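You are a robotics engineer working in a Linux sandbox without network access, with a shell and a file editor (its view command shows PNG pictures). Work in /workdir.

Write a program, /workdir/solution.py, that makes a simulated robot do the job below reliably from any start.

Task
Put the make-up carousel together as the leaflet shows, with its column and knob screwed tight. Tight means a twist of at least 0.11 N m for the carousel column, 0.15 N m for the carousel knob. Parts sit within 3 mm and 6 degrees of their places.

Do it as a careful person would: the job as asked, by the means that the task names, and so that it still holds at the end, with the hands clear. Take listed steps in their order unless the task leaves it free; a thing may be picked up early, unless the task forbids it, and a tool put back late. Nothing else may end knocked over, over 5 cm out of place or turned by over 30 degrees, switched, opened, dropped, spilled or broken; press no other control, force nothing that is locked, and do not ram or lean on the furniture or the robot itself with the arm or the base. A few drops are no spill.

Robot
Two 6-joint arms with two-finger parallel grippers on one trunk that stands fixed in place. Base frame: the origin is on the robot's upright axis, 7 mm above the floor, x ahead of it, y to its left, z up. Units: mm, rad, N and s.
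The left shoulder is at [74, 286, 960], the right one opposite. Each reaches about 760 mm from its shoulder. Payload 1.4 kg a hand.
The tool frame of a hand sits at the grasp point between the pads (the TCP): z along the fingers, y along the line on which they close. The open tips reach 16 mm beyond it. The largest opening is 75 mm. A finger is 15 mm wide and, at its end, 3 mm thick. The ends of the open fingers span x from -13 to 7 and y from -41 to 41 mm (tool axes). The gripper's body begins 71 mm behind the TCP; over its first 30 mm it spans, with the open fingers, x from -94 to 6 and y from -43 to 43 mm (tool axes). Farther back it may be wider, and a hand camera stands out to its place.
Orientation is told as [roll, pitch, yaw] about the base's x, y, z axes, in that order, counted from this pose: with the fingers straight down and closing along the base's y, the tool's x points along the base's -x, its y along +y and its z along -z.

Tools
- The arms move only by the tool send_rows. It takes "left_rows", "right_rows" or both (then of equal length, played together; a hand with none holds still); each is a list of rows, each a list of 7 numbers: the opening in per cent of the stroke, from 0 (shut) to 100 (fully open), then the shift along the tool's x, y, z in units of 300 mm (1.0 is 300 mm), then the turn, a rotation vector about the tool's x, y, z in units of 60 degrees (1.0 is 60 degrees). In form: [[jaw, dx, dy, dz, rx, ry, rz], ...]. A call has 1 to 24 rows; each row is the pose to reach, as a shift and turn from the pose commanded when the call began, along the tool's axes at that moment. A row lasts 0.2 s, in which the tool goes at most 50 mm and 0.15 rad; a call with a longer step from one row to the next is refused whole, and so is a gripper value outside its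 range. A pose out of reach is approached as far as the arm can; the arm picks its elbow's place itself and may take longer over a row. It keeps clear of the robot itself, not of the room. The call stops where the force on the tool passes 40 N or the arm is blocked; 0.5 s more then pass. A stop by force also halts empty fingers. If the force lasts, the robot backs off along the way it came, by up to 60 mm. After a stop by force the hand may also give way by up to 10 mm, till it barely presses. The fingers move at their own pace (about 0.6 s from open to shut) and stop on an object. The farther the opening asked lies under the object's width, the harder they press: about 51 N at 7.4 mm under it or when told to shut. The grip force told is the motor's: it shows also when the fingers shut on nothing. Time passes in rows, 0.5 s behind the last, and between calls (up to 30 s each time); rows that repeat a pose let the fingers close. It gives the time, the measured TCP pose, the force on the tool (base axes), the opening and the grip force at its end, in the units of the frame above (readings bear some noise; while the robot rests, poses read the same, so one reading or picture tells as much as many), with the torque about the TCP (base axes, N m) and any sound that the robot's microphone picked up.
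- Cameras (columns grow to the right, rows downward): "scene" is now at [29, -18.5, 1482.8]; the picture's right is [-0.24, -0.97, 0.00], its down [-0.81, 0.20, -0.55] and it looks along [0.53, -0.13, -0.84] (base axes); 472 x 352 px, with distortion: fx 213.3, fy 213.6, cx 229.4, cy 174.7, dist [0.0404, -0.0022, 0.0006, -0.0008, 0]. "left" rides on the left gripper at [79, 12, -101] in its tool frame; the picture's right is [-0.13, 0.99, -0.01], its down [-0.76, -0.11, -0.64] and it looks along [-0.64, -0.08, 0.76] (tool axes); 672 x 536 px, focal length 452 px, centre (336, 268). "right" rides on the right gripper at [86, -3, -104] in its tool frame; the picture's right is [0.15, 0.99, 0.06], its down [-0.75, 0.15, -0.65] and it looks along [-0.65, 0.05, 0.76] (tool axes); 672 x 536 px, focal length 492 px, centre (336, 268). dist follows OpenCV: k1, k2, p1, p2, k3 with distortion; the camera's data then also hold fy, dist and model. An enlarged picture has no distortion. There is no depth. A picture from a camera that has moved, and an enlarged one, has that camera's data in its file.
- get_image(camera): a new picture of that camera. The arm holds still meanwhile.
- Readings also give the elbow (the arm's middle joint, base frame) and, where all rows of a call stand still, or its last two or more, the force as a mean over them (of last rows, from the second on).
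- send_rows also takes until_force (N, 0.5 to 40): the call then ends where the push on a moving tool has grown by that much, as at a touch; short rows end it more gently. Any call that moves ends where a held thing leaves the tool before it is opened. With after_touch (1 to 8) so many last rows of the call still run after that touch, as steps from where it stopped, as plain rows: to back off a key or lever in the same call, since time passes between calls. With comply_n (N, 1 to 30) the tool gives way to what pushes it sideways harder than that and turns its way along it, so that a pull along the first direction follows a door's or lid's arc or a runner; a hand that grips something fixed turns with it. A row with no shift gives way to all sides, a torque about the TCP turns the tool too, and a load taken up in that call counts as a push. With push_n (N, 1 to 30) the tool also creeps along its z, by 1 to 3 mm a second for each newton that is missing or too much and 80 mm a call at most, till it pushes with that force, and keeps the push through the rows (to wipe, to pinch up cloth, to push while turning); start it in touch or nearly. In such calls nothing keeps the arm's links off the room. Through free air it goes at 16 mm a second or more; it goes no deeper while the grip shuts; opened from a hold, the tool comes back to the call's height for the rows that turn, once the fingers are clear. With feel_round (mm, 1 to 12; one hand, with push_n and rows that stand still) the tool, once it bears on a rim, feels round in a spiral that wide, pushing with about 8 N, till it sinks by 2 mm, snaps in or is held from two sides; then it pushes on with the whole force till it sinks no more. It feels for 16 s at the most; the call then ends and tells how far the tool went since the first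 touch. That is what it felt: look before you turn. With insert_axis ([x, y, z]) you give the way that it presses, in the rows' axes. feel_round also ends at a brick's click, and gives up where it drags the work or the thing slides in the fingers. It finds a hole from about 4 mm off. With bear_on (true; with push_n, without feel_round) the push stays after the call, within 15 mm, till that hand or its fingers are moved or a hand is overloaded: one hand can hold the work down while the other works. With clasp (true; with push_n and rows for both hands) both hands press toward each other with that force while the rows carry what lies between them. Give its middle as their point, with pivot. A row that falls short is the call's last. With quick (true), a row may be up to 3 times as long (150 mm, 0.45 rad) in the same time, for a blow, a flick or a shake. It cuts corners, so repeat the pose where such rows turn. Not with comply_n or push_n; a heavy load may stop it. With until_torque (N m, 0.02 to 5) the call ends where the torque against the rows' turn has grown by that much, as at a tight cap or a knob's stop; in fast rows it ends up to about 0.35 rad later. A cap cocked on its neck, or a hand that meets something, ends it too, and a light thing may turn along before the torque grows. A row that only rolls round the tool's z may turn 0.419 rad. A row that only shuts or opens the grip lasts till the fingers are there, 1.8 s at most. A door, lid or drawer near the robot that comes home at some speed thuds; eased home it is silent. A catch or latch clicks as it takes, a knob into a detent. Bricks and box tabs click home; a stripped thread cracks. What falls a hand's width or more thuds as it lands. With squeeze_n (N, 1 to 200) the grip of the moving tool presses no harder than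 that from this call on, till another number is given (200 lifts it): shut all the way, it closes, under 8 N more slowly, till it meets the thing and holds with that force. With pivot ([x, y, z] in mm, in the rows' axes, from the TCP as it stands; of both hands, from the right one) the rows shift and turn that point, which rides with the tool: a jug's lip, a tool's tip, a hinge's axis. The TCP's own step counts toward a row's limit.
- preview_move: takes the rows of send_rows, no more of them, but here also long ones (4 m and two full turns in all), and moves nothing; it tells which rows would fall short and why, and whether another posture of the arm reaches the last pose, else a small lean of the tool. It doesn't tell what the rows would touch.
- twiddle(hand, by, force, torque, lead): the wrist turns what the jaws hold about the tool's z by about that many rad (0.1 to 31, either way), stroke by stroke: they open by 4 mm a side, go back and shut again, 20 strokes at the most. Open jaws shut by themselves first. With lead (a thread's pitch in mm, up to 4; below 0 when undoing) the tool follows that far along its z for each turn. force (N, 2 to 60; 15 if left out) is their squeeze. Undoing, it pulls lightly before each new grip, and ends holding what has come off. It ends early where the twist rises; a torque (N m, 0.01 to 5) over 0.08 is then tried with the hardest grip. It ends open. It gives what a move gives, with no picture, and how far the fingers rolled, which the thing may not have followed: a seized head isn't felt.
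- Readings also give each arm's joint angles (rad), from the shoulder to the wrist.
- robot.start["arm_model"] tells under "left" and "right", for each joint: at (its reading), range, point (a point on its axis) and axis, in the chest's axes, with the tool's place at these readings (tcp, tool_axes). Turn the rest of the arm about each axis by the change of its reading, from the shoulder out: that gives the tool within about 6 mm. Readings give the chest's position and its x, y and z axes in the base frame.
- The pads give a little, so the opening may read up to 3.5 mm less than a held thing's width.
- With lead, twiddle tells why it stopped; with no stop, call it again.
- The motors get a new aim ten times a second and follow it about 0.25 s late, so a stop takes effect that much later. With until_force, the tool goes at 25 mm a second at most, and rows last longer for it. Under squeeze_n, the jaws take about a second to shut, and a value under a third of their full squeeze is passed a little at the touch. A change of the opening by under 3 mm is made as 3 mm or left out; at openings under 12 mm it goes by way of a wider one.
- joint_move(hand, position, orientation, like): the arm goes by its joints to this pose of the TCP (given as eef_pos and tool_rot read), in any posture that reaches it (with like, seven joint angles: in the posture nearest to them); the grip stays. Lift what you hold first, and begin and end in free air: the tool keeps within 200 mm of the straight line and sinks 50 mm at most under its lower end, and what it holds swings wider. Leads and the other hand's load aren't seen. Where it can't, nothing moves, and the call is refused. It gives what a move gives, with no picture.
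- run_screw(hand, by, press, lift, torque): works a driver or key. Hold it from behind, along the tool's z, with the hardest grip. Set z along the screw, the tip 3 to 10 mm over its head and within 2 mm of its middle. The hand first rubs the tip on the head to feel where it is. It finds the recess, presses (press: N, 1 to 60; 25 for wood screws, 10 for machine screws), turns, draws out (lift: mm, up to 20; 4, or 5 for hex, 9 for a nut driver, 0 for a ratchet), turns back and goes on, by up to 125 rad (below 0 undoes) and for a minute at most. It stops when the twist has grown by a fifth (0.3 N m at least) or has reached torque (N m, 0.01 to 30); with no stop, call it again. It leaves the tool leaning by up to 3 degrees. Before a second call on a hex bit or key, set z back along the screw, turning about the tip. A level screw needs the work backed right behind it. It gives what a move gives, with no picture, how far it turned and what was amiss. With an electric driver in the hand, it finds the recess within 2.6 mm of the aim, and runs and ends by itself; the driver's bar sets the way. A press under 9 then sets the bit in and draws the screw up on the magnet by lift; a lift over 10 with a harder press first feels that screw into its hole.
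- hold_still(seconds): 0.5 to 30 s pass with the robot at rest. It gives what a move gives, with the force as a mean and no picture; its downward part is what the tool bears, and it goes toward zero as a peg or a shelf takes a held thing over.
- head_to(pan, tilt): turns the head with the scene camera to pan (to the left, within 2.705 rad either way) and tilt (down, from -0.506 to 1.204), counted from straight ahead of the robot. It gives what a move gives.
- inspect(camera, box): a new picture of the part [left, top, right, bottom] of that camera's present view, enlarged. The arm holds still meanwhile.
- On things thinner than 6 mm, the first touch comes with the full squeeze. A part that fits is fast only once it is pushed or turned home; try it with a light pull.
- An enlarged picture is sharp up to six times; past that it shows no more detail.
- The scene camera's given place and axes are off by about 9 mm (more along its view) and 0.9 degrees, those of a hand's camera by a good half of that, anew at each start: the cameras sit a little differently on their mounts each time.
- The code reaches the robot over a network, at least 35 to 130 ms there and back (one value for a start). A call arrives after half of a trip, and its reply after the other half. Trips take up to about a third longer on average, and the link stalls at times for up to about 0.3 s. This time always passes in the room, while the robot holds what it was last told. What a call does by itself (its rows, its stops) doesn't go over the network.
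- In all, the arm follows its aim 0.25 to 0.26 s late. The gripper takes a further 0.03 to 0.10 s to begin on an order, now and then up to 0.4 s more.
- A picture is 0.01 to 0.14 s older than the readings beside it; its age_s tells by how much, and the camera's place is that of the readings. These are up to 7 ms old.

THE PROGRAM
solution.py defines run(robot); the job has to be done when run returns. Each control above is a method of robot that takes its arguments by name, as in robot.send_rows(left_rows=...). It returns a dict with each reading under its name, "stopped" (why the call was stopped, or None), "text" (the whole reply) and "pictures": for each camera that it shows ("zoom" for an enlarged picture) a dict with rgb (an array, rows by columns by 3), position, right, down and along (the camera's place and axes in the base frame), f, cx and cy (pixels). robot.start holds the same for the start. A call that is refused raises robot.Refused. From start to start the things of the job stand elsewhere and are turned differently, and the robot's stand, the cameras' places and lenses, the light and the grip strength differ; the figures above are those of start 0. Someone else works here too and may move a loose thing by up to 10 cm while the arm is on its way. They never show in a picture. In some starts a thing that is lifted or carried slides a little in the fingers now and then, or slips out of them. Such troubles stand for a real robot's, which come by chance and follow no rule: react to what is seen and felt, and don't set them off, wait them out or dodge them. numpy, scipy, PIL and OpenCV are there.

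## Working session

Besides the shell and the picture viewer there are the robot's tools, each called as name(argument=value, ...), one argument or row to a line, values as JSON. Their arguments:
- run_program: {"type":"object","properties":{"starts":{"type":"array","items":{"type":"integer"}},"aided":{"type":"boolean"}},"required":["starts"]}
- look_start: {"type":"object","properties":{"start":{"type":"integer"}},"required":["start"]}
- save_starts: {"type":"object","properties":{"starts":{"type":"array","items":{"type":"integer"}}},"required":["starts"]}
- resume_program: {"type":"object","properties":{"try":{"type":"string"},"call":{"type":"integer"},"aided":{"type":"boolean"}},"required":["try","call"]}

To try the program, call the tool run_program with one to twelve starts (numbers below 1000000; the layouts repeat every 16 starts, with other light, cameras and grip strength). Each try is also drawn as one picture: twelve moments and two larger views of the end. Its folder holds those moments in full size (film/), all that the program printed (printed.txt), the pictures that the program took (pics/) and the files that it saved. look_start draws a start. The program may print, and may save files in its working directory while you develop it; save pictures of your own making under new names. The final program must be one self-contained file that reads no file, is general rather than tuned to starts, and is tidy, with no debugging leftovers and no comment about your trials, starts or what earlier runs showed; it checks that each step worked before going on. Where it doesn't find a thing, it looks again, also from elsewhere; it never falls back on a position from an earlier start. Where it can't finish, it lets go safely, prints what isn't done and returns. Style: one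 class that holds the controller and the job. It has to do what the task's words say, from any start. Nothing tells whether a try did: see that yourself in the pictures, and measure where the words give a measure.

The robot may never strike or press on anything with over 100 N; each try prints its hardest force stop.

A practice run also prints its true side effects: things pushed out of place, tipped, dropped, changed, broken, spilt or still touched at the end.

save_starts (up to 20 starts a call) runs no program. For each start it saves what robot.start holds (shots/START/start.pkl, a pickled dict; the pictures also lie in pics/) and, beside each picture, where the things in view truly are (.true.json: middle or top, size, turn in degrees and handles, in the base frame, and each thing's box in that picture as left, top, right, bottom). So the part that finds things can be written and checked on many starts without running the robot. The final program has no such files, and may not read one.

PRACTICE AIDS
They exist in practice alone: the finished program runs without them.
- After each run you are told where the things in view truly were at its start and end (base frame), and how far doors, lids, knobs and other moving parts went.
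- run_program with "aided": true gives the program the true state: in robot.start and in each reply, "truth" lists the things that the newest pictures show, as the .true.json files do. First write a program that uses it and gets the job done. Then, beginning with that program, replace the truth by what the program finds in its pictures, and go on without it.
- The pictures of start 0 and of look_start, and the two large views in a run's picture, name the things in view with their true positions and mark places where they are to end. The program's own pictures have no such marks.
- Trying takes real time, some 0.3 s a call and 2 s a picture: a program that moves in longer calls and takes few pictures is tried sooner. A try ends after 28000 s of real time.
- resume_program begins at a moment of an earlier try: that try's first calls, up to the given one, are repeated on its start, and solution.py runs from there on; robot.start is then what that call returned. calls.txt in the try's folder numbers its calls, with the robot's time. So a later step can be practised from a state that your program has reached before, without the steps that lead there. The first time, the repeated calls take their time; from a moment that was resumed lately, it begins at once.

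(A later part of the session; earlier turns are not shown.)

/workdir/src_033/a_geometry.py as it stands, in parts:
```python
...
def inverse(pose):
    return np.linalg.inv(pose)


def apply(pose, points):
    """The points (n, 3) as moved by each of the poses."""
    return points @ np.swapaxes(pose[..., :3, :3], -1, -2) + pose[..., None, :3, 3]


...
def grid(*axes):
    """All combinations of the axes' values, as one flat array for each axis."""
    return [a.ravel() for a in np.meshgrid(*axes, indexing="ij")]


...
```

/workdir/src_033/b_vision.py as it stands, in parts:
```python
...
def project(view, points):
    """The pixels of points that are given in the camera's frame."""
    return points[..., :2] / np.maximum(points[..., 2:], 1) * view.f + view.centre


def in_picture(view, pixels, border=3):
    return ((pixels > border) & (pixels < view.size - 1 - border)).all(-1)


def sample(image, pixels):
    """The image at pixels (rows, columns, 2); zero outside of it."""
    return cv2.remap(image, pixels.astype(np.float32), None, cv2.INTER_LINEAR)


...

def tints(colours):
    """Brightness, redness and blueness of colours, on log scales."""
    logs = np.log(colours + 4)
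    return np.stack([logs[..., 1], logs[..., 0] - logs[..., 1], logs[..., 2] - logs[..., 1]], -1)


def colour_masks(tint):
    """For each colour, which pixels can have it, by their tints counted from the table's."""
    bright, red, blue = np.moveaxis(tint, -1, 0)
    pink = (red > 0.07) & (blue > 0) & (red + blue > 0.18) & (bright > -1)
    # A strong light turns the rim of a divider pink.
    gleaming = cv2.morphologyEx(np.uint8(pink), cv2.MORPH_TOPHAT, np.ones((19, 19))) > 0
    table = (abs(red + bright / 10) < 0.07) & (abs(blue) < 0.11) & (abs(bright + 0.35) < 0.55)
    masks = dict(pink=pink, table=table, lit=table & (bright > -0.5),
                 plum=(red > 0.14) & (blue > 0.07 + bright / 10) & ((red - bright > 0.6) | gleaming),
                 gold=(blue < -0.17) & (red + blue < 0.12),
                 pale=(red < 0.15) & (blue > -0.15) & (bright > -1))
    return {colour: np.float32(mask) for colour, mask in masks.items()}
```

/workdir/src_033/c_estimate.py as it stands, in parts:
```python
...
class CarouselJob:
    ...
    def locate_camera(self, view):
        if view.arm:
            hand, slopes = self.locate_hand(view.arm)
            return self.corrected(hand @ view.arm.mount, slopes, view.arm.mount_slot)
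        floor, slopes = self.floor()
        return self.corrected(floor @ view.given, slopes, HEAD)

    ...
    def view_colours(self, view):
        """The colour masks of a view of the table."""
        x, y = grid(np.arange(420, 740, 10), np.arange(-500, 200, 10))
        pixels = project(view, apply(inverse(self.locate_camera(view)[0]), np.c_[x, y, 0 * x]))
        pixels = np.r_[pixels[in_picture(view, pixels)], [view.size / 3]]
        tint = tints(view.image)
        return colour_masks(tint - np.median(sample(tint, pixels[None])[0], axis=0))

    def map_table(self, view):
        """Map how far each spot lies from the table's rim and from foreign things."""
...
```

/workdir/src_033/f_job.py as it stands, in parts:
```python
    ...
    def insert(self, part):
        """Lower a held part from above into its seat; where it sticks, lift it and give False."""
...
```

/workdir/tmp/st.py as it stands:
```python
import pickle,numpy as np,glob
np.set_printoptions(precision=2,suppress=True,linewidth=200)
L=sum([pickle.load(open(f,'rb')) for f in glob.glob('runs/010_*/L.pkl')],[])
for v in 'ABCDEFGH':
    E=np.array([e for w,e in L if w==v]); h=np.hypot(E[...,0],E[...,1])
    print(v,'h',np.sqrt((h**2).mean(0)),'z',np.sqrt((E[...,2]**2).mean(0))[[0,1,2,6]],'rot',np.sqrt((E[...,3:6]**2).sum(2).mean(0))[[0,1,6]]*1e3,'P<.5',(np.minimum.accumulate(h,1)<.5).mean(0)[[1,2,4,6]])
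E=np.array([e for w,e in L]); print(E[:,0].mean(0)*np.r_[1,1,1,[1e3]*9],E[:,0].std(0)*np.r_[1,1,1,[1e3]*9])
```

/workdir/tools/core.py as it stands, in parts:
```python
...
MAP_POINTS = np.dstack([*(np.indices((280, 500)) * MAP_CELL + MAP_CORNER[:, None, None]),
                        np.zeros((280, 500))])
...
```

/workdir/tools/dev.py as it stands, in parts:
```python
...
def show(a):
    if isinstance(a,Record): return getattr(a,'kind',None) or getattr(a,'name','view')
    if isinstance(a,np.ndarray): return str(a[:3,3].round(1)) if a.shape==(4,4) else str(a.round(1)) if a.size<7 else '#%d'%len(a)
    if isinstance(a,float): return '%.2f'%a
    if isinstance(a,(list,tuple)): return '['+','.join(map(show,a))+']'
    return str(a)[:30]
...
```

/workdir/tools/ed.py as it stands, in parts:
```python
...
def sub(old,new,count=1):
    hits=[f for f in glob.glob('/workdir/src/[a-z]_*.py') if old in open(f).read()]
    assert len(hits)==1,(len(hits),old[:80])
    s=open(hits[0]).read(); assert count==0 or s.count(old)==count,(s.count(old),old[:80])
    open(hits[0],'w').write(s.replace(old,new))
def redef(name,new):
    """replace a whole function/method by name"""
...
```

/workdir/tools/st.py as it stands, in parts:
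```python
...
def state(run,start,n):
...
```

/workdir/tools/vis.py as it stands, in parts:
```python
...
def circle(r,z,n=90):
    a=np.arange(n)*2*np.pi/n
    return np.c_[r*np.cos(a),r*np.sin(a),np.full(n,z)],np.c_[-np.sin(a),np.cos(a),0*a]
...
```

```bash
cd /workdir && sed -n 316,430p src/c_estimate.py; cat tools/st.py; cat tmp/f1.py
```

```text
        before, outcomes = self.snapshot(), []
        # A false first match makes the others fail, so then another part goes first.
        for first in range(3):
            self.revert(before)
            for part in parts[first:] + parts[:first]:
                part.seen = self.observe(view, part)
            seen = [part.seen for part in parts]
            outcomes.append((seen.count(True) - seen.count(False), self.snapshot()))
            if seen.count(False) <= max(seen.count(True) / 3, 1):
                break
        self.revert(max(outcomes, key=lambda outcome: outcome[0])[1])

    def snapshot(self):
        return self.state.copy(), self.covariance.copy(), [dict(vars(part)) for part in self.parts]

    def revert(self, snapshot):
        self.state, self.covariance = snapshot[0].copy(), snapshot[1].copy()
        for part, fields in zip(self.parts, snapshot[2]):
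            vars(part).update(fields)

    def unsettle(self, arm, amount):
        """Allow for more of the tool's twist that its readings don't show."""
        self.covariance[arm.drift_slot, arm.drift_slot] += np.diag(amount * DRIFT) ** 2

    def observe_fingers(self, view):
        """Learn how a hand's camera sits from the outline of its own fingers."""
        arm = view.arm
        mount = arm.mount @ motion(self.state[arm.mount_slot])
        edges = []
        for side in (1, -1):
            pad_shows = side * mount[1, 3] < arm.opening / 2 - 8
            for corners in [FINGER_OUTSIDE] + [FINGER_BACK] * int(pad_shows):
                corners = (corners + (0, arm.opening / 2, 0)) * (1, side, 1)
                edges += [segment_edge(a, b, 2) for a, b in zip(corners, corners[1:])]
        edges = np.vstack(edges)
        slopes = np.zeros((7, len(self.state)))
        slopes[:6, arm.mount_slot] = -adjoint(mount)
        blur = np.array([0.2, 0.1, 0.2, 0.005, 0.005, 0.005, 0.004])
        fit = fit_outline(
            view, lambda seen: edges[in_picture(view, project(view, apply(seen, edges[:, :3])), 45)],
            inverse(mount), self.spread(slopes, blur), self.random)
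        if not fit or fit.score < GOOD_FIT:
            return False
        fit.slopes, fit.blur = slopes, blur
        self.update(fit)
        return True

    def enlarged(self, bearing, focal):
        """An enlarged picture of the head camera, round a bearing (right, down)."""
        lens = self.lens
        size = np.array(lens["rgb"].shape[1::-1])
        square = np.dot(bearing, bearing)
        k1, k2 = lens.get("dist", (0, 0))[:2]
        middle = (lens["cx"], lens["cy"]) + (1 + k1 * square + k2 * square ** 2) * lens["f"] * bearing
        half = size / 2 * lens["f"] / focal
        middle = np.clip(middle, half, size - half)
        box = np.r_[middle - half, middle + half].round(2).tolist()
        return self.robot.inspect(camera="scene", box=box)["pictures"]["zoom"]

    def head_view(self, point):
        """A close view of a point from the head."""
        local = inverse(self.locate_camera(self.overview)[0])[:3] @ np.r_[point, 1]
        return self.view_from(self.enlarged(local[:2] / local[2], 1300))

    def table_view(self):
        """A sharp view of the whole table, pieced together from enlarged pictures."""
        focal, size = 850, np.array([1340, 670])
        whole = np.zeros((*size[::-1], 3), np.uint8)
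        for bearing in itertools.product((-0.52, 0.52, 0), (-0.1925, 0.1925)):
            tile = self.enlarged(np.array(bearing), focal)
            ratio = focal / tile["f"]
            offset = size / 2 - 0.5 - ratio * (np.array([tile["cx"], tile["cy"]]) - 0.5)
            cv2.warpAffine(np.asarray(tile["rgb"], np.uint8), np.c_[np.eye(2) * ratio, offset],
                           size.tolist(), whole, borderMode=cv2.BORDER_TRANSPARENT)
        return self.view_from(dict(tile, rgb=whole, f=focal, cx=size[0] / 2, cy=size[1] / 2))

    # ------------------------------------------------------------ finding

    def view_colours(self, view):
        """The colour masks of a view of the table."""
        x, y = grid(np.arange(420, 740, 10), np.arange(-500, 200, 10))
        pixels = project(view, apply(inverse(self.locate_camera(view)[0]), np.c_[x, y, 0 * x]))
        pixels = np.r_[pixels[in_picture(view, pixels)], [view.size / 3]]
        tint = tints(view.image)
        return colour_masks(tint - np.median(sample(tint, pixels[None])[0], axis=0))

    def map_table(self, view):
        """Map how far each spot lies from the table's rim and from foreign things."""
        pixels = project(view, apply(inverse(self.locate_camera(view)[0]), MAP_POINTS))
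        colours = self.view_colours(view)
        bare, lit = (sample(colours[colour], pixels) > 0.5 for colour in ("table", "lit"))
        _, labels, sizes, _ = cv2.connectedComponentsWithStats(
            cv2.erode(lit.astype(np.uint8), np.ones((5, 5))))
        largest = labels == 1 + sizes[1:, cv2.CC_STAT_AREA].argmax()
        table = cv2.fillConvexPoly(np.zeros(bare.shape, np.uint8),
                                   cv2.convexHull(cv2.findNonZero(largest.astype(np.uint8))), 1)
        self.table_room = MAP_CELL * cv2.distanceTransform(table, cv2.DIST_L2, 5)
        foreign = table & ~bare & (sample(self.unexplained(view), pixels) > 0.5)
        _, labels, sizes, _ = cv2.connectedComponentsWithStats(
            cv2.morphologyEx(foreign, cv2.MORPH_OPEN, np.ones((3, 3))))
        foreign = (labels > 0) & (sizes[labels, cv2.CC_STAT_AREA] > 50)
        self.free_room = MAP_CELL * cv2.distanceTransform(np.uint8(~foreign), cv2.DIST_L2, 5)

    def rest_poses(self, part, way):
        """Poses of a part that rests on the table in a way; propped up, it has its middle at the origin."""
        shape, yaws = part.shape, spins(36)
        centred = shift(z=-shape.height * self.scale / 2)
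        if way == PROPPED:
            flat = shape.height < shape.radius
            tilts = np.radians([0, 12, 24, 36] if flat else [0, 20, 40, 60, 75, 90, 110])
            return (spins(24)[:, None] @ turn("x", tilts) @ centred).reshape(-1, 4, 4)
        if part.kind == "divider":
            if way == USUAL:
                return spins(72)[:36] @ shift(z=8 * self.scale)
            leans = turn("x", np.radians([0, 20, 40, 60, 75, 90])) @ turn("y", [0.2, 0, 0, 0, 0, 0])
import sys; sys.path.insert(0,'/workdir/tools')
from off import *
import glob
def state(run,start,n):
    d,v,parts=pickle.load(open(f'/workdir/runs/{run:03d}_start{start}/v{n:04d}.pkl','rb'))
    j=CarouselJob.__new__(CarouselJob)
    cps=sorted(int(f.split('cp')[-1][:-4]) for f in glob.glob(f'/workdir/runs/{run:03d}_start{start}/cp*.pkl'))
    if cps: vars(j).update(pickle.load(open(f'/workdir/runs/{run:03d}_start{start}/cp{([c for c in cps if c<=n] or cps[:1])[-1]}.pkl','rb'))[1])
    vars(j).update(d); v.image=cv2.imdecode(v.image,1).astype(np.float32)
    for p in j.parts: p.shape=SHAPES[p.kind]; p.way=getattr(p,'way',0)
    if v.size[0]>1000: j.overview=v
    return j,v
def tw(T): return np.r_[T[:3,3],turn_vector(T)/DEG].round(1)
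def truth(j,*kinds):
    return [(NAMES.get(t['name'],t['name'])[:3],t['centre'],t.get('yaw'),t.get('tilt')) for t in j.truth or [] if NAMES.get(t['name']) in kinds]
def cp(run,start,word):
    """the job at the last checkpoint whose line holds word"""
    d=f'/workdir/runs/{run:03d}_start{start}'; L=[l for l in open(d+'/log.txt') if 'CHECKPOINT' in l and word in l]
    if not L: return None
    j=CarouselJob.__new__(CarouselJob); j.n,v=pickle.load(open(f'{d}/cp{int(L[-1].split()[0])}.pkl','rb')); vars(j).update(v); j.mishaps=0
    for p in j.parts:
        p.shape=SHAPES[p.kind]; p.style=STYLES.get(p.kind,[0])[0]; p.doubted=getattr(p,'doubted',False)
    return j
_cp=cp
def cp(run,start,word):
    j=_cp(run,start,word)
    if j and not hasattr(j,'reserved') and j.spot is not None: j.reserved=np.r_[j.spot,94*j.scale+10][None]
    return j
import sys; sys.path.insert(0,'/workdir/tools')
from st import *
run,start,n=map(int,sys.argv[1:4]); kind=sys.argv[4]; way=int(sys.argv[5])
if not n:
    L=open(f'/workdir/runs/{run:03d}_start{start}/log.txt').read().split('\n'); n0=[int(l.split()[0]) for l in L if 'CHECKPOINT prepare' in l][0]
    n=[int(l.split()[0]) for l in L if 'look H' in l and int(l.split()[0])<=n0 and 'foo' in l and 'upp' in l and 'cup' in l and int(l.split()[0])<60][-1]
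j,v=state(run,start,n); j.mishaps=0
print([t[1:3] for t in truth(j,kind)])
for p in j.of_kind(kind):
    if len(sys.argv)>6 and p.pose is not None and not p.fitted: j.lose(p)
p=[p for p in j.of_kind(kind) if p.pose is None][0]
colours=j.view_colours(v); out=[]
for pose in j.sightings(v,p,way,colours):
    p.marked,p.upright,p.way=True,np.inf,way
    j.put(p,pose,(3,3,.6,.03,.03,.12) if way<2 else (6,3,8,.15,.15,.12))
    ov=j.overlaps(p); fit=j.fit(v,p,True)
    if fit:
        seen=fit.pose; shape=p.shape
        def share(colour, points): return round(float(sample(colours[colour], project(v, apply(seen, points))[None]).mean()),2)
        pts=coloured_points(shape, inverse(seen)[:3, 3]) * j.scale
        out.append((round(float(fit.score),2),len(fit.edges),j.middle(p).round().tolist(),pose[:3,2 if kind!='divider' else 1].round(1).tolist(),'ov' if ov else '',bool(j.looks_right(v,p,seen,colours)),share(shape.colour,pts),share('plum',shape.inside),share('pink',shape.inside),share("plum", shape.edges[:, :3] * 1.25 - 6 * UP)))
    p.pose=None
for o in sorted(out,reverse=True)[:9 if kind=='divider' else 4]: print(*o)
```

View /workdir/runs/037_start1079/o0044.jpg

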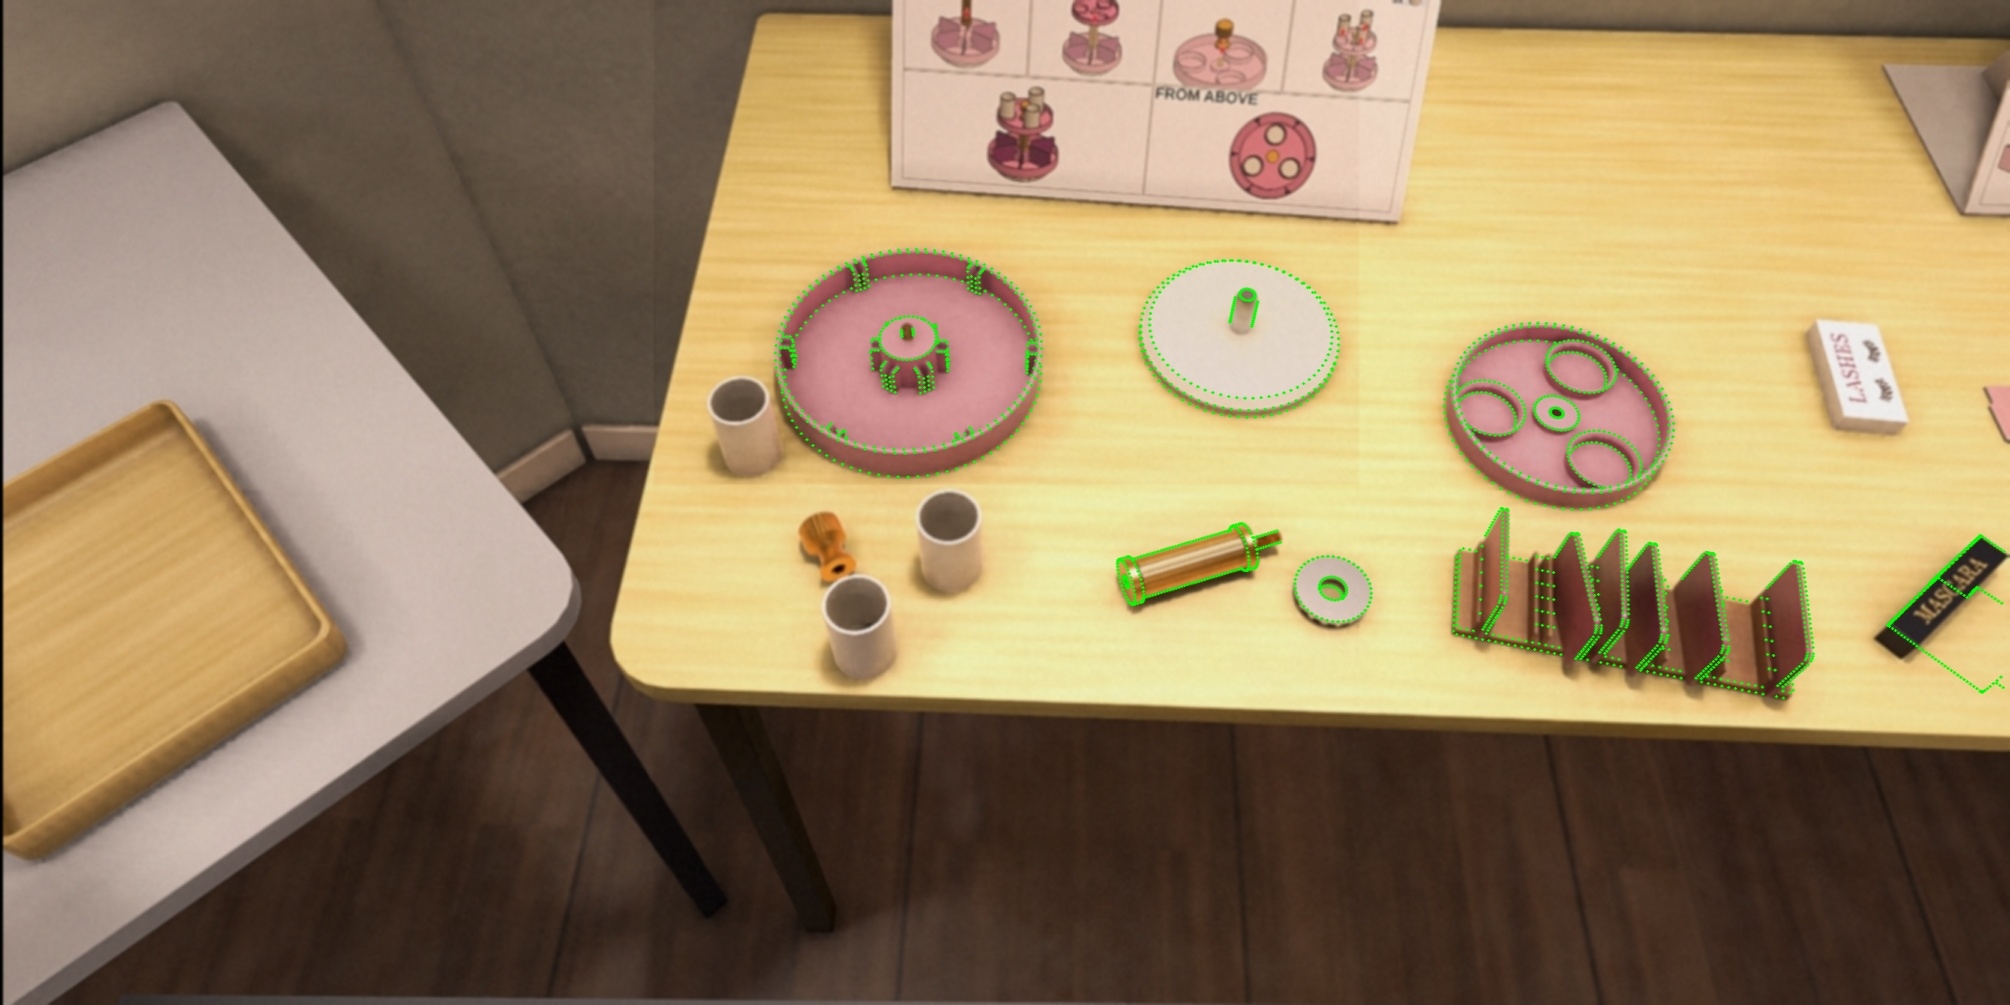

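```bash
cd /workdir && cat tmp/c1.py; cat tools/t6.py; cat > tmp/g1.py <<'E'
import sys; sys.path.insert(0,'/workdir/tools')
from st import *
j,v=state(37,1079,44)
im=v.image
for name,(x,y) in dict(table1=(1100,450),table2=(1600,150),table3=(700,600),table4=(1900,650),foot=(1200,350),cup=(745,450),cup2=(950,570),cupin=(948,515),knob=(820,535),col=(1190,555),low=(850,380),shadow=(715,465),ring=(1310,580)).items():
    c=im[int(y/1.5)-2:int(y/1.5)+3,int(x/1.5)-2:int(x/1.5)+3].reshape(-1,3).mean(0); print(name,c.round(),tints(c).round(2))
print(im.reshape(-1,3).max(0), np.percentile(im.reshape(-1,3),99,axis=0))
C=j.view_colours(v)
cv2.imwrite('tmp/a.png',cv2.resize(np.vstack([np.hstack([C['table'],C['pale']]),np.hstack([C['gold'],C['pink']])])*255,None,fx=.5,fy=.5,interpolation=cv2.INTER_AREA))
E
python tmp/g1.py
```

```text
import sys,json,glob; sys.path.insert(0,'/workdir/tools')
from off import *
rows=[];ims=[]
for s in range(1000,1080):
    st=pickle.load(open(f'shots/{s}/start.pkl','rb')); img=np.asarray(st['pictures']['scene']['rgb']); T=json.load(open(f'shots/{s}/pics/000_scene.true.json'))['things']; T=[x for x in T if 'box' in x]
    t=tints(img.astype(np.float32)); B={x['name']:x['box'] for x in T}
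    bx=np.array([x['box'] for x in T if x['name'] in NAMES]); lo,hi=bx[:,:2].min(0),bx[:,2:].max(0)
    m=np.zeros(img.shape[:2],np.uint8); cv2.fillConvexPoly(m,cv2.convexHull(((bx[:,:2]+bx[:,2:])//2).astype(np.int32)),1)
    for b in bx: m[b[1]:b[3],b[0]:b[2]]=0
    tab=np.median(t[m>0],0)
    def px(n,f):
        if n not in B: return np.full((1,3),np.nan)
        b=np.array(B[n]); c=(b[:2]+b[2:])/2; h=(b[2:]-b[:2])/2*f; l,u=(c-h).round().astype(int),(c+h).round().astype(int)+1
        return t[l[1]:u[1],l[0]:u[0]].reshape(-1,3)-tab
    g=px('carousel column',1); g=g[np.argsort(g[:,2])[:25]]
    rows.append(np.r_[s,tab,np.median(px('carousel foot',.6),0),np.median(px('lower carousel tier',.55),0),np.median(g,0),t[m>0][:,0].std()])
    c=(lo+hi)/2; i=cv2.getRectSubPix(img,(200,110),tuple(c.astype(float))).copy(); cv2.putText(i,str(s-1000),(2,10),0,.4,(0,255,255),1); ims.append(i)
R=np.array(rows); names='tabG tabR tabB whG whR whB piG piR piB goG goR goB sd'.split()
for k,n in enumerate(names):
    o=np.argsort(np.nan_to_num(R[:,k+1],nan=np.nanmedian(R[:,k+1]))); print(n,'med %.2f'%np.nanmedian(R[:,k+1]),[(int(R[i,0])-1000,round(float(R[i,k+1]),2)) for i in list(o[:3])+list(o[-3:])])
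save('tmp/a.png',ims,10)
"""find_all from scratch on the recorded second survey: t6.py run:start ..."""
import sys; sys.path.insert(0,'/workdir/tools')
from st import *
from multiprocessing import Pool
def one(a):
    run,s=map(int,a.split(':')); L=open(f'/workdir/runs/{run:03d}_start{s}/log.txt').read().split('\n')
    n0=[int(l.split()[0]) for l in L if 'CHECKPOINT prepare' in l][0]
    n0=[int(l.split()[0]) for l in L if 'look H' in l and int(l.split()[0])<=n0 and 'foo' in l and 'upp' in l and 'cup' in l and int(l.split()[0])<60][-1]
    j,v=state(run,s,n0); j.prepared=False; j.mishaps=0; j.random=np.random.default_rng(0)
    if v.size[0]<1000: return a+' no survey'
    for p in j.parts: j.lose(p); p.doubted=False; p.upright=0
    t=time.time(); j.map_table(v); j.find_all(v); j.find_holder(v)
    e=[]; pickle.dump((j.state,[(p.kind,p.pose) for p in j.parts]),open(f'/workdir/tmp/t6_{s}.pkl','wb'))
    c=project(v,apply(inverse(j.locate_camera(v)[0]),np.median([j.middle(p) for p in j.known() if p.kind=='divider'],0)[None]))[0]*3
    cv2.imwrite(f'/workdir/tmp/t6_{s}.png',cv2.getRectSubPix(overlay(j,v,sc=3),(800,600),tuple(c))[...,::-1])
    for p in j.known():
        if p is j.holder: continue
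        m=j.middle(p); c=np.array([t['centre'] for t in j.truth if NAMES.get(t['name'])==p.kind]+[[0,0,0]])[:,:2]; e.append(m[:2]-c[length(c-m[:2]).argmin()])
    if not e: return a+' nothing'
    e=length(e-np.median(e,0))
    return f"{a} {time.time()-t:.0f}s lost {[p.kind for p in j.parts if p.pose is None]} off {[(p.kind,round(x)) for p,x in zip(j.known(),e) if 11<x<300]}"
if __name__=='__main__':
    args=sys.argv[1:] or [f"{int(d.split('/')[-1][:3])}:{d.split('start')[-1]}" for r in ('021','032') for d in sorted(glob.glob(f'/workdir/runs/{r}_start*'))]
    for r in Pool(2).imap(one,args): print(r)
table1 [238. 220. 147.] [ 5.41  0.08 -0.39]
table2 [237. 201. 125.] [ 5.32  0.16 -0.46]
table3 [237. 208. 133.] [ 5.36  0.13 -0.44]
table4 [47. 34. 22.] [ 3.64  0.28 -0.38]
foot [228. 215. 201.] [ 5.39  0.06 -0.06]
cup [177. 141. 102.] [ 4.97  0.23 -0.31]
cup2 [181. 144. 107.] [ 5.    0.22 -0.29]
cupin [93. 74. 57.] [ 4.36  0.21 -0.25]
knob [158.  97.  33.] [ 4.62  0.47 -1.01]
col [218. 188. 140.] [ 5.26  0.15 -0.29]
low [213. 150. 152.] [5.04 0.34 0.01]
shadow [154. 121.  69.] [ 4.83  0.23 -0.54]
ring [210. 190. 177.] [ 5.27  0.1  -0.07]
[253. 240. 239.] [241. 234. 196.][ WARN:0@0.335] global loadsave.cpp:1063 imwrite_ Unsupported depth image for selected encoder is fallbacked to CV_8U.
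```

View /workdir/tmp/a.png

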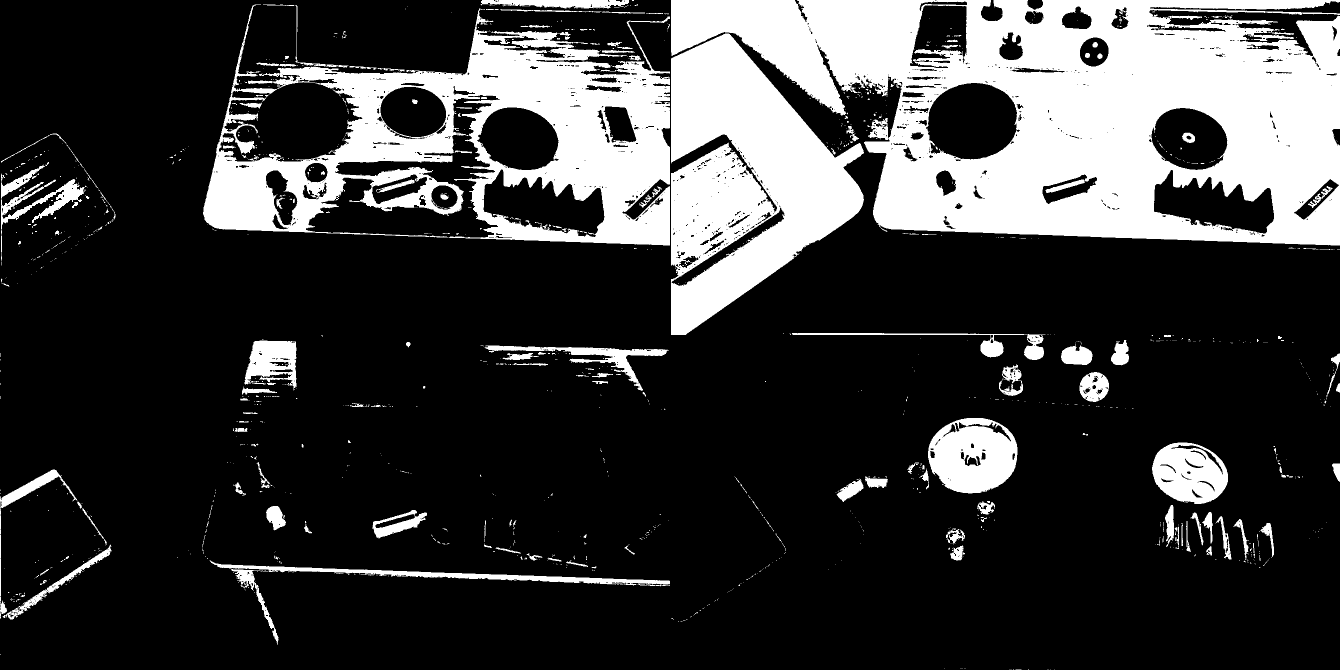

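```bash
cd /workdir && cat tools/ed.py build.sh && cp -r src src_037 && python - <<'E'
import sys; sys.path.insert(0,'tools')
from ed import *
sub('b_vision','''def tints(colours):
    """Brightness, redness and blueness of colours, on log scales."""
    logs = np.log(colours + 4)
    return np.stack([logs[..., 1], logs[..., 0] - logs[..., 1], logs[..., 2] - logs[..., 1]], -1)
''','''def tints(colours):
    """Brightness, redness and blueness of colours, on log scales."""
    logs = np.log(colours + 4)
    return np.stack([logs[..., 1], logs[..., 0] - logs[..., 1], logs[..., 2] - logs[..., 1]], -1)


def table_tints(image, pixels):
    """The tints of an image, counted from those of the table, which most of the given pixels show."""
    tint = tints(image)
    at = tuple(pixels.astype(int).T[::-1])
    tint -= np.median(tint[at], axis=0)
    bright, red, blue = np.moveaxis(tint, -1, 0)
    # A strong light bleaches the table, which then shows its colour only where it is darker.
    bleached = image[..., 0] > 0.95 * np.percentile(image[..., 0], 99.5)
    true = (~bleached & (abs(blue + 0.04) < 0.14) & (abs(red - 0.06) < 0.15) & (bright > -0.5))[at]
    if true.sum() > 20:
        red -= np.median((red + bright / 10)[at][true])
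        blue -= np.median((blue - bright / 10)[at][true])
    tint[bleached & (blue > -0.11) & (blue < 0.24) & (red < 0.04)] = 0
    return tint
''')
sub('c_estimate','''        x, y = grid(np.arange(420, 740, 10), np.arange(-500, 200, 10))''','''        x, y = grid(np.arange(420, 740, 4), np.arange(-500, 200, 4))''')
sub('c_estimate','''        pixels = np.r_[pixels[in_picture(view, pixels)], [view.size / 3]]
        tint = tints(view.image)
        return colour_masks(tint - np.median(sample(tint, pixels[None])[0], axis=0))
''','''        pixels = np.r_[pixels[in_picture(view, pixels)], [view.size / 3]]
        return colour_masks(table_tints(view.image, pixels))
''')
E
./build.sh; grep -n "view_colours" src/*.py | cut -c1-140; cat > tmp/g2.py <<'E'
import sys; sys.path.insert(0,'/workdir/tools')
from st import *
ims=[]
for a in sys.argv[1:]:
    run,s,g=a.split(':'); run,s,g=int(run),int(s),float(g)
    L=open(f'/workdir/runs/{run:03d}_start{s}/log.txt').read().split('\n')
    n0=[int(l.split()[0]) for l in L if 'look H' in l and 'foo' in l and int(l.split()[0])<60][-1]
    j,v=state(run,s,n0); top=np.percentile(v.image[...,0],99.5)
    if g!=1: v.image=np.minimum(v.image*g,238+np.random.randn(*v.image.shape)*1.5).astype(np.float32)
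    C=j.view_colours(v); j.map_table(v)
    im=np.zeros(v.image.shape)
    for k,c in dict(pale=(70,70,70),table=(0,130,0),pink=(255,130,255),plum=(130,0,60),gold=(255,200,0)).items(): im[C[k]>0]=c
    pts=MAP_POINTS[(j.table_room>0)&(j.table_room<7)]; px=project(v,apply(inverse(j.locate_camera(v)[0]),pts))
    for p in px: cv2.circle(im,tuple(p.astype(int).tolist()),2,(0,255,255),-1)
    pts=MAP_POINTS[(j.free_room==0)]; px=project(v,apply(inverse(j.locate_camera(v)[0]),pts))
    for p in px[::2]: cv2.circle(im,tuple(p.astype(int).tolist()),1,(255,0,0),-1)
    im=cv2.resize(im,None,fx=.36,fy=.36,interpolation=cv2.INTER_AREA); cv2.putText(im,a,(3,230),0,.5,(255,255,255),1); ims.append(im)
while len(ims)%3: ims.append(ims[0]*0)
cv2.imwrite('tmp/a.png',np.vstack([np.hstack(ims[k:k+3]) for k in range(0,len(ims),3)])[...,::-1].astype(np.uint8))
E
python tmp/g2.py 37:1079:1 37:1079:1.1 37:1009:1 37:1009:1.15 37:1000:1 37:1003:1 37:1008:1 37:1015:1 37:1027:1 37:1031:1 37:1060:1 37:1064:1 37:1072:1 37:1076:1 37:1076:1.4
```

```text
"""tiny edit helper: sub(file, old, new)"""
import glob
def sub(old,new,count=1):
    hits=[f for f in glob.glob('/workdir/src/[a-z]_*.py') if old in open(f).read()]
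    assert len(hits)==1,(len(hits),old[:80])
    s=open(hits[0]).read(); assert count==0 or s.count(old)==count,(s.count(old),old[:80])
    open(hits[0],'w').write(s.replace(old,new))
def redef(name,new):
    """replace a whole function/method by name"""
    import re
    for f in glob.glob('/workdir/src/[a-z]_*.py'):
        L=open(f).read().split('\n')
        for i,l in enumerate(L):
            m=re.match(r'( *)def '+name+r'\(',l)
            if m and len(m.group(1))<=4:
                ind=len(m.group(1)); j=i+1
                while j<len(L) and (not L[j].strip() or len(L[j])-len(L[j].lstrip())>ind): j+=1
                if new.strip():
                    while not L[j-1].strip(): j-=1
                L[i:j]=new.strip('\n').split('\n') if new.strip() else []
                open(f,'w').write('\n'.join(L)); return
    raise KeyError(name)
#!/bin/sh
cd /workdir && cat src/[a-z]_*.py > tools/core.py && python -m py_compile tools/core.py
src/c_estimate.py:394:    def view_colours(self, view):
src/c_estimate.py:405:        colours = self.view_colours(view)
src/c_estimate.py:565:        colours, wanted = self.view_colours(view), len(lost)
src/c_estimate.py:598:        camera, colours = inverse(self.locate_camera(view)[0]), self.view_colours(view)
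src/c_estimate.py:609:            now, colours = self.where(base), self.view_colours(view)Traceback (most recent call last):
  File "<stdin>", line 3, in <module>
  File "/workdir/tools/ed.py", line 5, in sub
    assert len(hits)==1,(len(hits),old[:80])
           ^^^^^^^^^^^^
AssertionError: (0, 'b_vision')
```

```bash
cd /workdir && python - <<'E'
import sys; sys.path.insert(0,'tools')
from ed import *
redef('tints','''
def table_tints(image, pixels):
    """Brightness, redness and blueness of an image on log scales, counted from those of the table.

    Most of the given pixels must show the table.
    """
    logs = np.log(image + 4)
    tint = np.dstack([logs[..., 1], logs[..., 0] - logs[..., 1], logs[..., 2] - logs[..., 1]])
    at = tuple(pixels.astype(int).T[::-1])
    tint -= np.median(tint[at], axis=0)
    bright, red, blue = np.moveaxis(tint, -1, 0)
    # A strong light bleaches the table, which then shows its colour only where it is darker.
    bleached = image[..., 0] > 0.95 * np.percentile(image[..., 0], 99.5)
    true = (~bleached & (abs(blue + 0.04) < 0.14) & (abs(red - 0.06) < 0.15) & (bright > -0.5))[at]
    if true.sum() > 20:
        red -= np.median((red + bright / 10)[at][true])
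        blue -= np.median((blue - bright / 10)[at][true])
    tint[bleached & (blue > -0.11) & (blue < 0.24) & (red < 0.04)] = 0
    return tint
''')
sub('''        x, y = grid(np.arange(420, 740, 10), np.arange(-500, 200, 10))''','''        x, y = grid(np.arange(420, 740, 4), np.arange(-500, 200, 4))''')
sub('''        pixels = np.r_[pixels[in_picture(view, pixels)], [view.size / 3]]
        tint = tints(view.image)
        return colour_masks(tint - np.median(sample(tint, pixels[None])[0], axis=0))
''','''        pixels = np.r_[pixels[in_picture(view, pixels)], [view.size / 3]]
        return colour_masks(table_tints(view.image, pixels))
''')
E
./build.sh; python tmp/g2.py 37:1079:1 37:1079:1.1 37:1009:1 37:1009:1.15 37:1000:1 37:1003:1 37:1008:1 37:1015:1 37:1027:1 37:1031:1 37:1060:1 37:1064:1 37:1072:1 37:1076:1 37:1076:1.4
```

```text
(no output)
```

View /workdir/tmp/a.png

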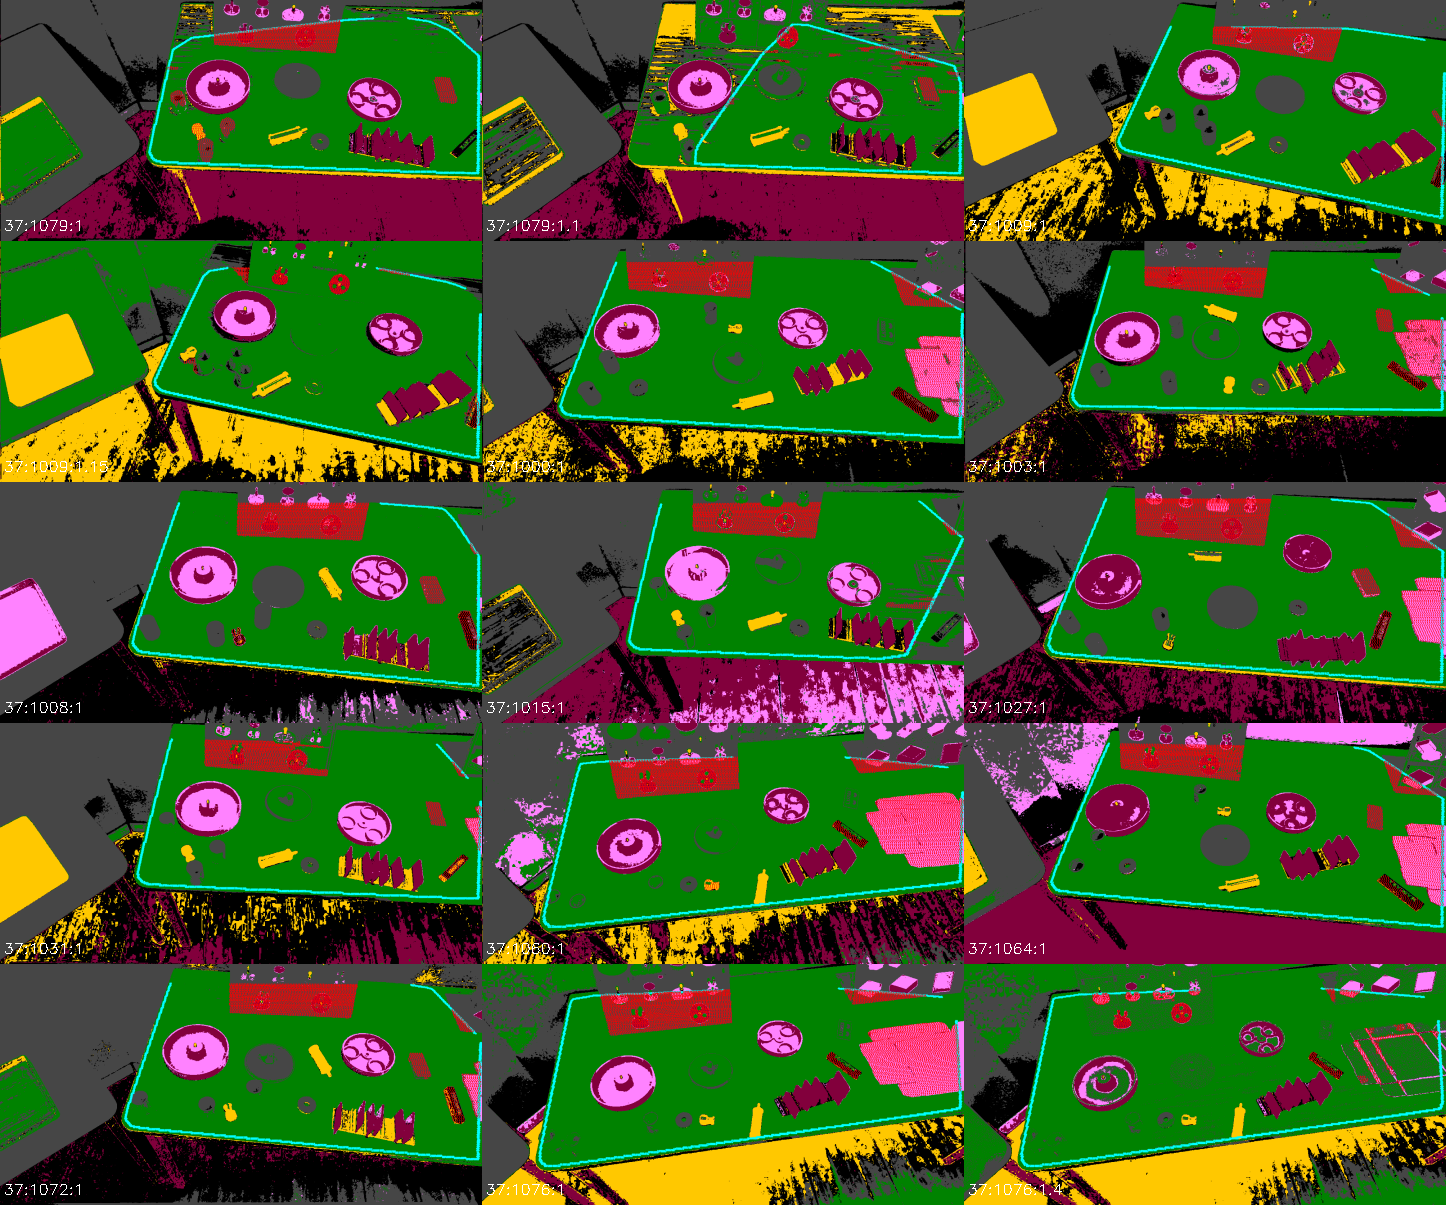

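```bash
cd /workdir && python - <<'E'
import sys; sys.path.insert(0,'tools')
from ed import *
redef('table_tints','''
def table_tints(image, pixels):
    """Brightness, redness and blueness of an image on log scales, counted from those of the table.

    Most of the given pixels must show the table.
    """
    logs = np.log(image + 4)
    tint = np.dstack([logs[..., 1], logs[..., 0] - logs[..., 1], logs[..., 2] - logs[..., 1]])
    at = tuple(pixels.astype(int).T[::-1])
    tint -= np.median(tint[at], axis=0)
    red, blue = tint[..., 1], tint[..., 2]
    exposure = image[..., 0] / np.percentile(image[..., 0], 99.5) * (blue < 0.11) * (blue > -0.3)
    bleached, shaded = exposure > 0.95, (exposure > 0.85) & (exposure <= 0.95)
    # A strong light bleaches the table, which then shows its colour only where it is shaded.
    if bleached[at].mean() > 0.2 and shaded[at].any():
        tint[..., 1:] -= np.median(tint[at][shaded[at], 1:], axis=0)
        tint[bleached & (blue > -0.11) & (red < 0.07)] = 0
    return tint
''')
E
./build.sh; python tmp/g2.py 37:1079:1 37:1079:1.06 37:1079:1.12 37:1009:1 37:1009:1.08 37:1000:1 37:1003:1 37:1008:1 37:1015:1 37:1027:1 37:1031:1 37:1060:1 37:1064:1 37:1072:1 37:1076:1
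```

```text
(no output)
```

View /workdir/tmp/a.png

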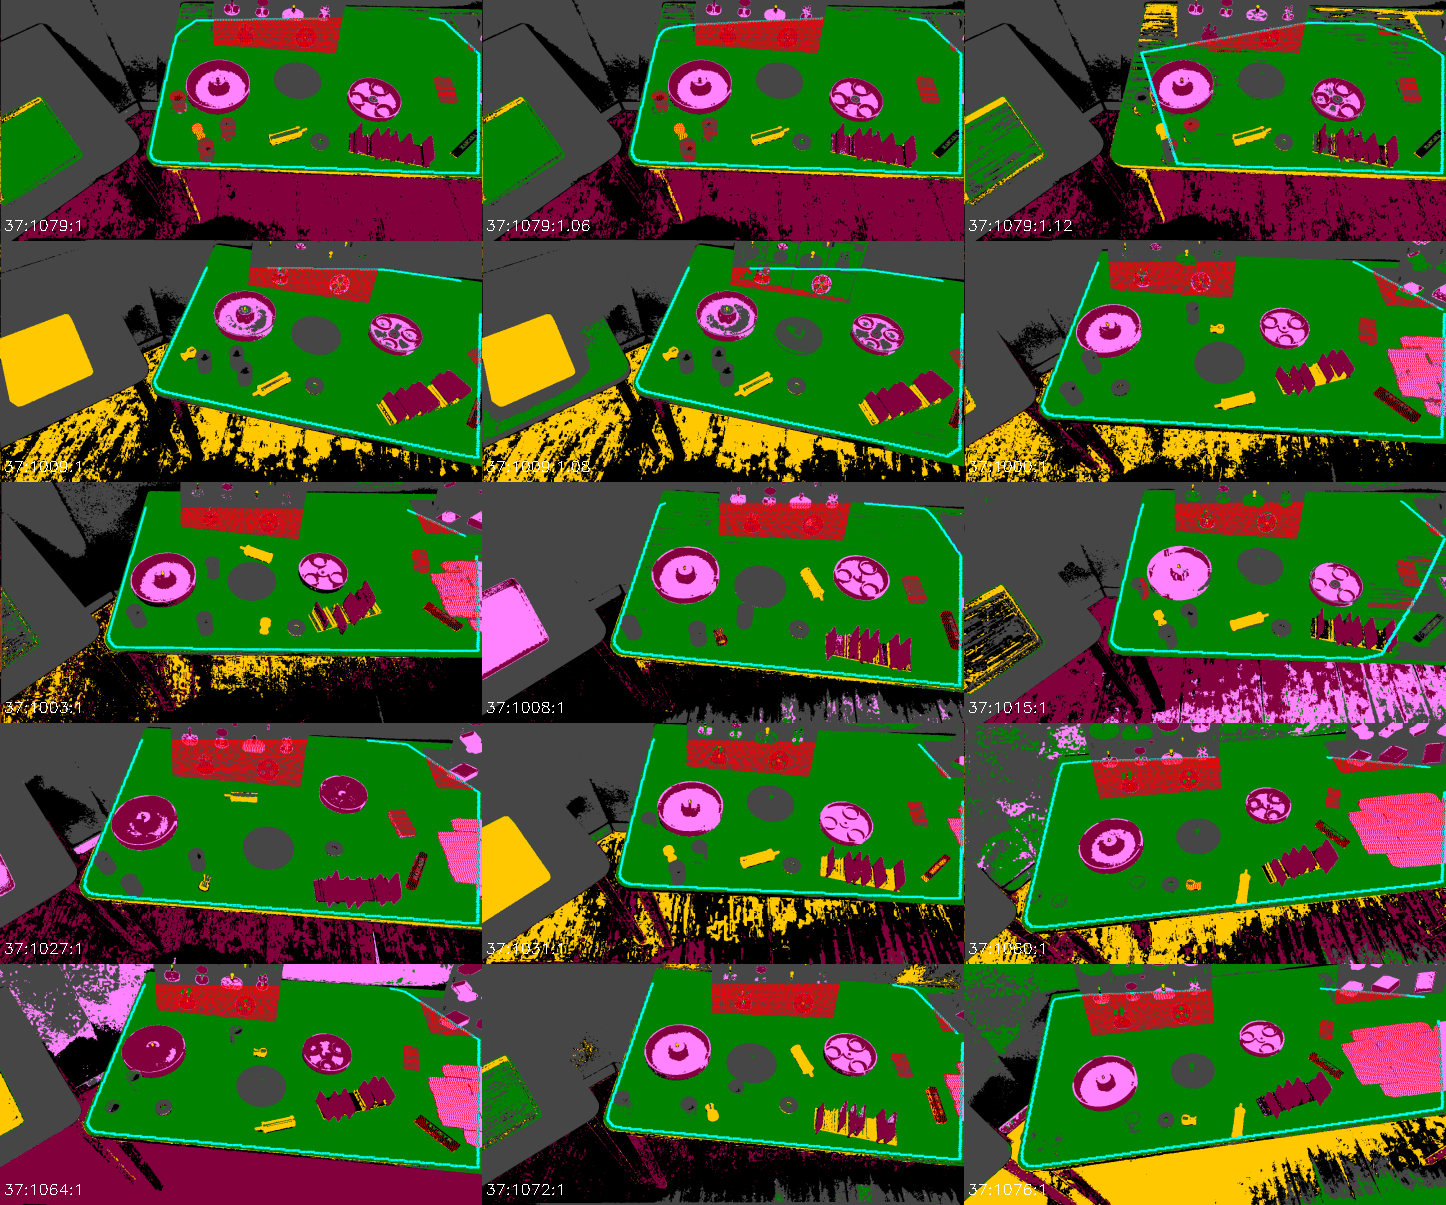

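```bash
cd /workdir && cat > tmp/g3.py <<'E'
import sys; sys.path.insert(0,'/workdir/tools')
from st import *
for d in sorted(glob.glob('/workdir/runs/037_start*')+glob.glob('/workdir/runs/032_start*')+glob.glob('/workdir/runs/021_start*')):
    run,s=int(d.split('/')[-1][:3]),int(d.split('start')[-1])
    L=open(d+'/log.txt').read().split('\n')
    n0=[int(l.split()[0]) for l in L if 'look H' in l and 'foo' in l and 'upp' in l and int(l.split()[0])<60][-1]
    j,v=state(run,s,n0)
    cam=inverse(j.locate_camera(v)[0]); x, y = grid(np.arange(420, 740, 4), np.arange(-500, 200, 4))
    px=project(v,apply(cam,np.c_[x,y,0*x])); px=px[in_picture(v,px)]; t=table_tints(v.image,px); j.map_table(v)
    def at(x,y):
        p=project(v,apply(cam,np.array([[x,y,0.]])))[0].astype(int); return np.median(t[max(p[1]-25,0):p[1]+25,max(p[0]-25,0):p[0]+25].reshape(-1,3),0).round(2).tolist()
    m=MAP_POINTS[j.table_room>0]
    print(s,np.median(sample(v.image,px[None])[0],0).round().astype(int),'area',len(m)//1000,'R',[round(a,2) for a in at(560,-540)],'wall',[round(a,2) for a in at(800,420)])
E
python tmp/g3.py 2>&1 | cut -c1-120
```

```text
0 [224 173 150] area 74 R [0.03, -0.01, 0.03] wall [-0.76, -0.02, 0.1]
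1 [204 192 161] area 63 R [0.0, 0.0, 0.0] wall [-1.13, 0.04, 0.14]
10 [214 191 122] area 65 R [-0.01, -0.0, 0.02] wall [-0.2, 0.03, -0.13]
11 [232 199 145] area 72 R [0.0, 0.0, 0.0] wall [-1.15, 0.03, 0.27]
2 [189 175 149] area 69 R [0.06, -0.0, 0.01] wall [-0.65, 0.02, 0.06]
3 [194 173 141] area 79 R [0.07, -0.01, 0.01] wall [-0.94, 0.01, 0.03]
4 [166 154  95] area 85 R [-0.01, 0.23, 0.46] wall [-0.18, 0.02, -0.04]
5 [237 192 163] area 86 R [-0.07, 0.1, 0.16] wall [0.0, -0.09, 0.1]
6 [240 197 139] area 83 R [0.0, 0.0, 0.36] wall [-0.22, 0.02, -0.0]
7 [162 146 124] area 67 R [0.11, -0.01, -0.0] wall [-0.87, 0.06, 0.13]
8 [196 167 121] area 82 R [0.03, -0.0, 0.01] wall [-0.5, 0.04, 0.03]
9 [221 190 135] area 75 R [0.04, -0.01, -0.0] wall [-1.01, -0.02, 0.17]
62 [211 179 147] area 86 R [-0.08, 0.16, 0.25] wall [-0.2, -0.08, 0.08]
65 [181 147 129] area 64 R [0.15, -0.02, -0.01] wall [-0.78, -0.08, -0.09]
66 [240 186 147] area 70 R [0.0, 0.0, 0.0] wall [-1.0, -0.09, -0.05]
70 [180 166 147] area 80 R [0.05, 0.11, 0.16] wall [-0.21, 0.02, -0.03]
71 [187 137 127] area 69 R [0.09, -0.02, -0.02] wall [-0.54, -0.11, -0.13]
72 [168 144 120] area 80 R [0.08, -0.01, 0.0] wall [-0.95, -0.01, 0.04]
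73 [208 170 139] area 78 R [0.02, -0.02, 0.01] wall [-0.84, 0.07, 0.11]
74 [200 168 138] area 81 R [0.01, -0.01, 0.01] wall [-0.24, 0.04, -0.07]
75 [168 146 113] area 71 R [0.07, -0.01, 0.01] wall [-1.04, 0.06, 0.08]
76 [160 125  85] area 74 R [-0.08, 0.01, -0.04] wall [-0.69, -0.09, 0.22]
77 [161 146 118] area 71 R [-0.03, 0.0, -0.02] wall [-0.87, 0.08, -0.01]
82 [152 152 130] area 70 R [0.06, -0.01, -0.0] wall [-0.79, 0.03, -0.01]
1000 [203 152 134] area 81 R [0.07, -0.01, -0.01] wall [-0.75, -0.1, 0.01]
1003 [211 163 124] area 72 R [0.13, -0.04, 0.02] wall [-1.06, -0.05, 0.03]
1008 [164 149  91] area 71 R [-0.05, 0.0, 0.04] wall [-0.62, -0.03, 0.32]
1009 [244 214 181] area 64 R [0.0, 0.0, 0.0] wall [-0.83, -0.08, 0.14]
1015 [194 138 133] area 64 R [0.19, -0.03, -0.02] wall [-0.83, -0.02, -0.04]
1027 [188 161  93] area 78 R [0.0, 0.01, -0.03] wall [-0.83, 0.02, 0.34]
1031 [152 113 101] area 69 R [0.12, -0.03, -0.02] wall [-0.87, -0.04, 0.1]
1060 [135 123  97] area 84 R [-0.02, 0.21, 0.27] wall [-0.27, 0.03, -0.02]
1064 [215 208 156] area 80 R [0.03, -0.0, 0.0] wall [-0.93, 0.08, 0.14]
1072 [182 136 101] area 73 R [-0.01, -0.01, 0.0] wall [-0.64, -0.09, -0.07]
1076 [170 175 141] area 85 R [-0.02, 0.18, 0.21] wall [-0.21, 0.02, -0.05]
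1079 [232 208 145] area 66 R [0.0, 0.0, 0.0] wall [-0.95, -0.02, 0.23]
```

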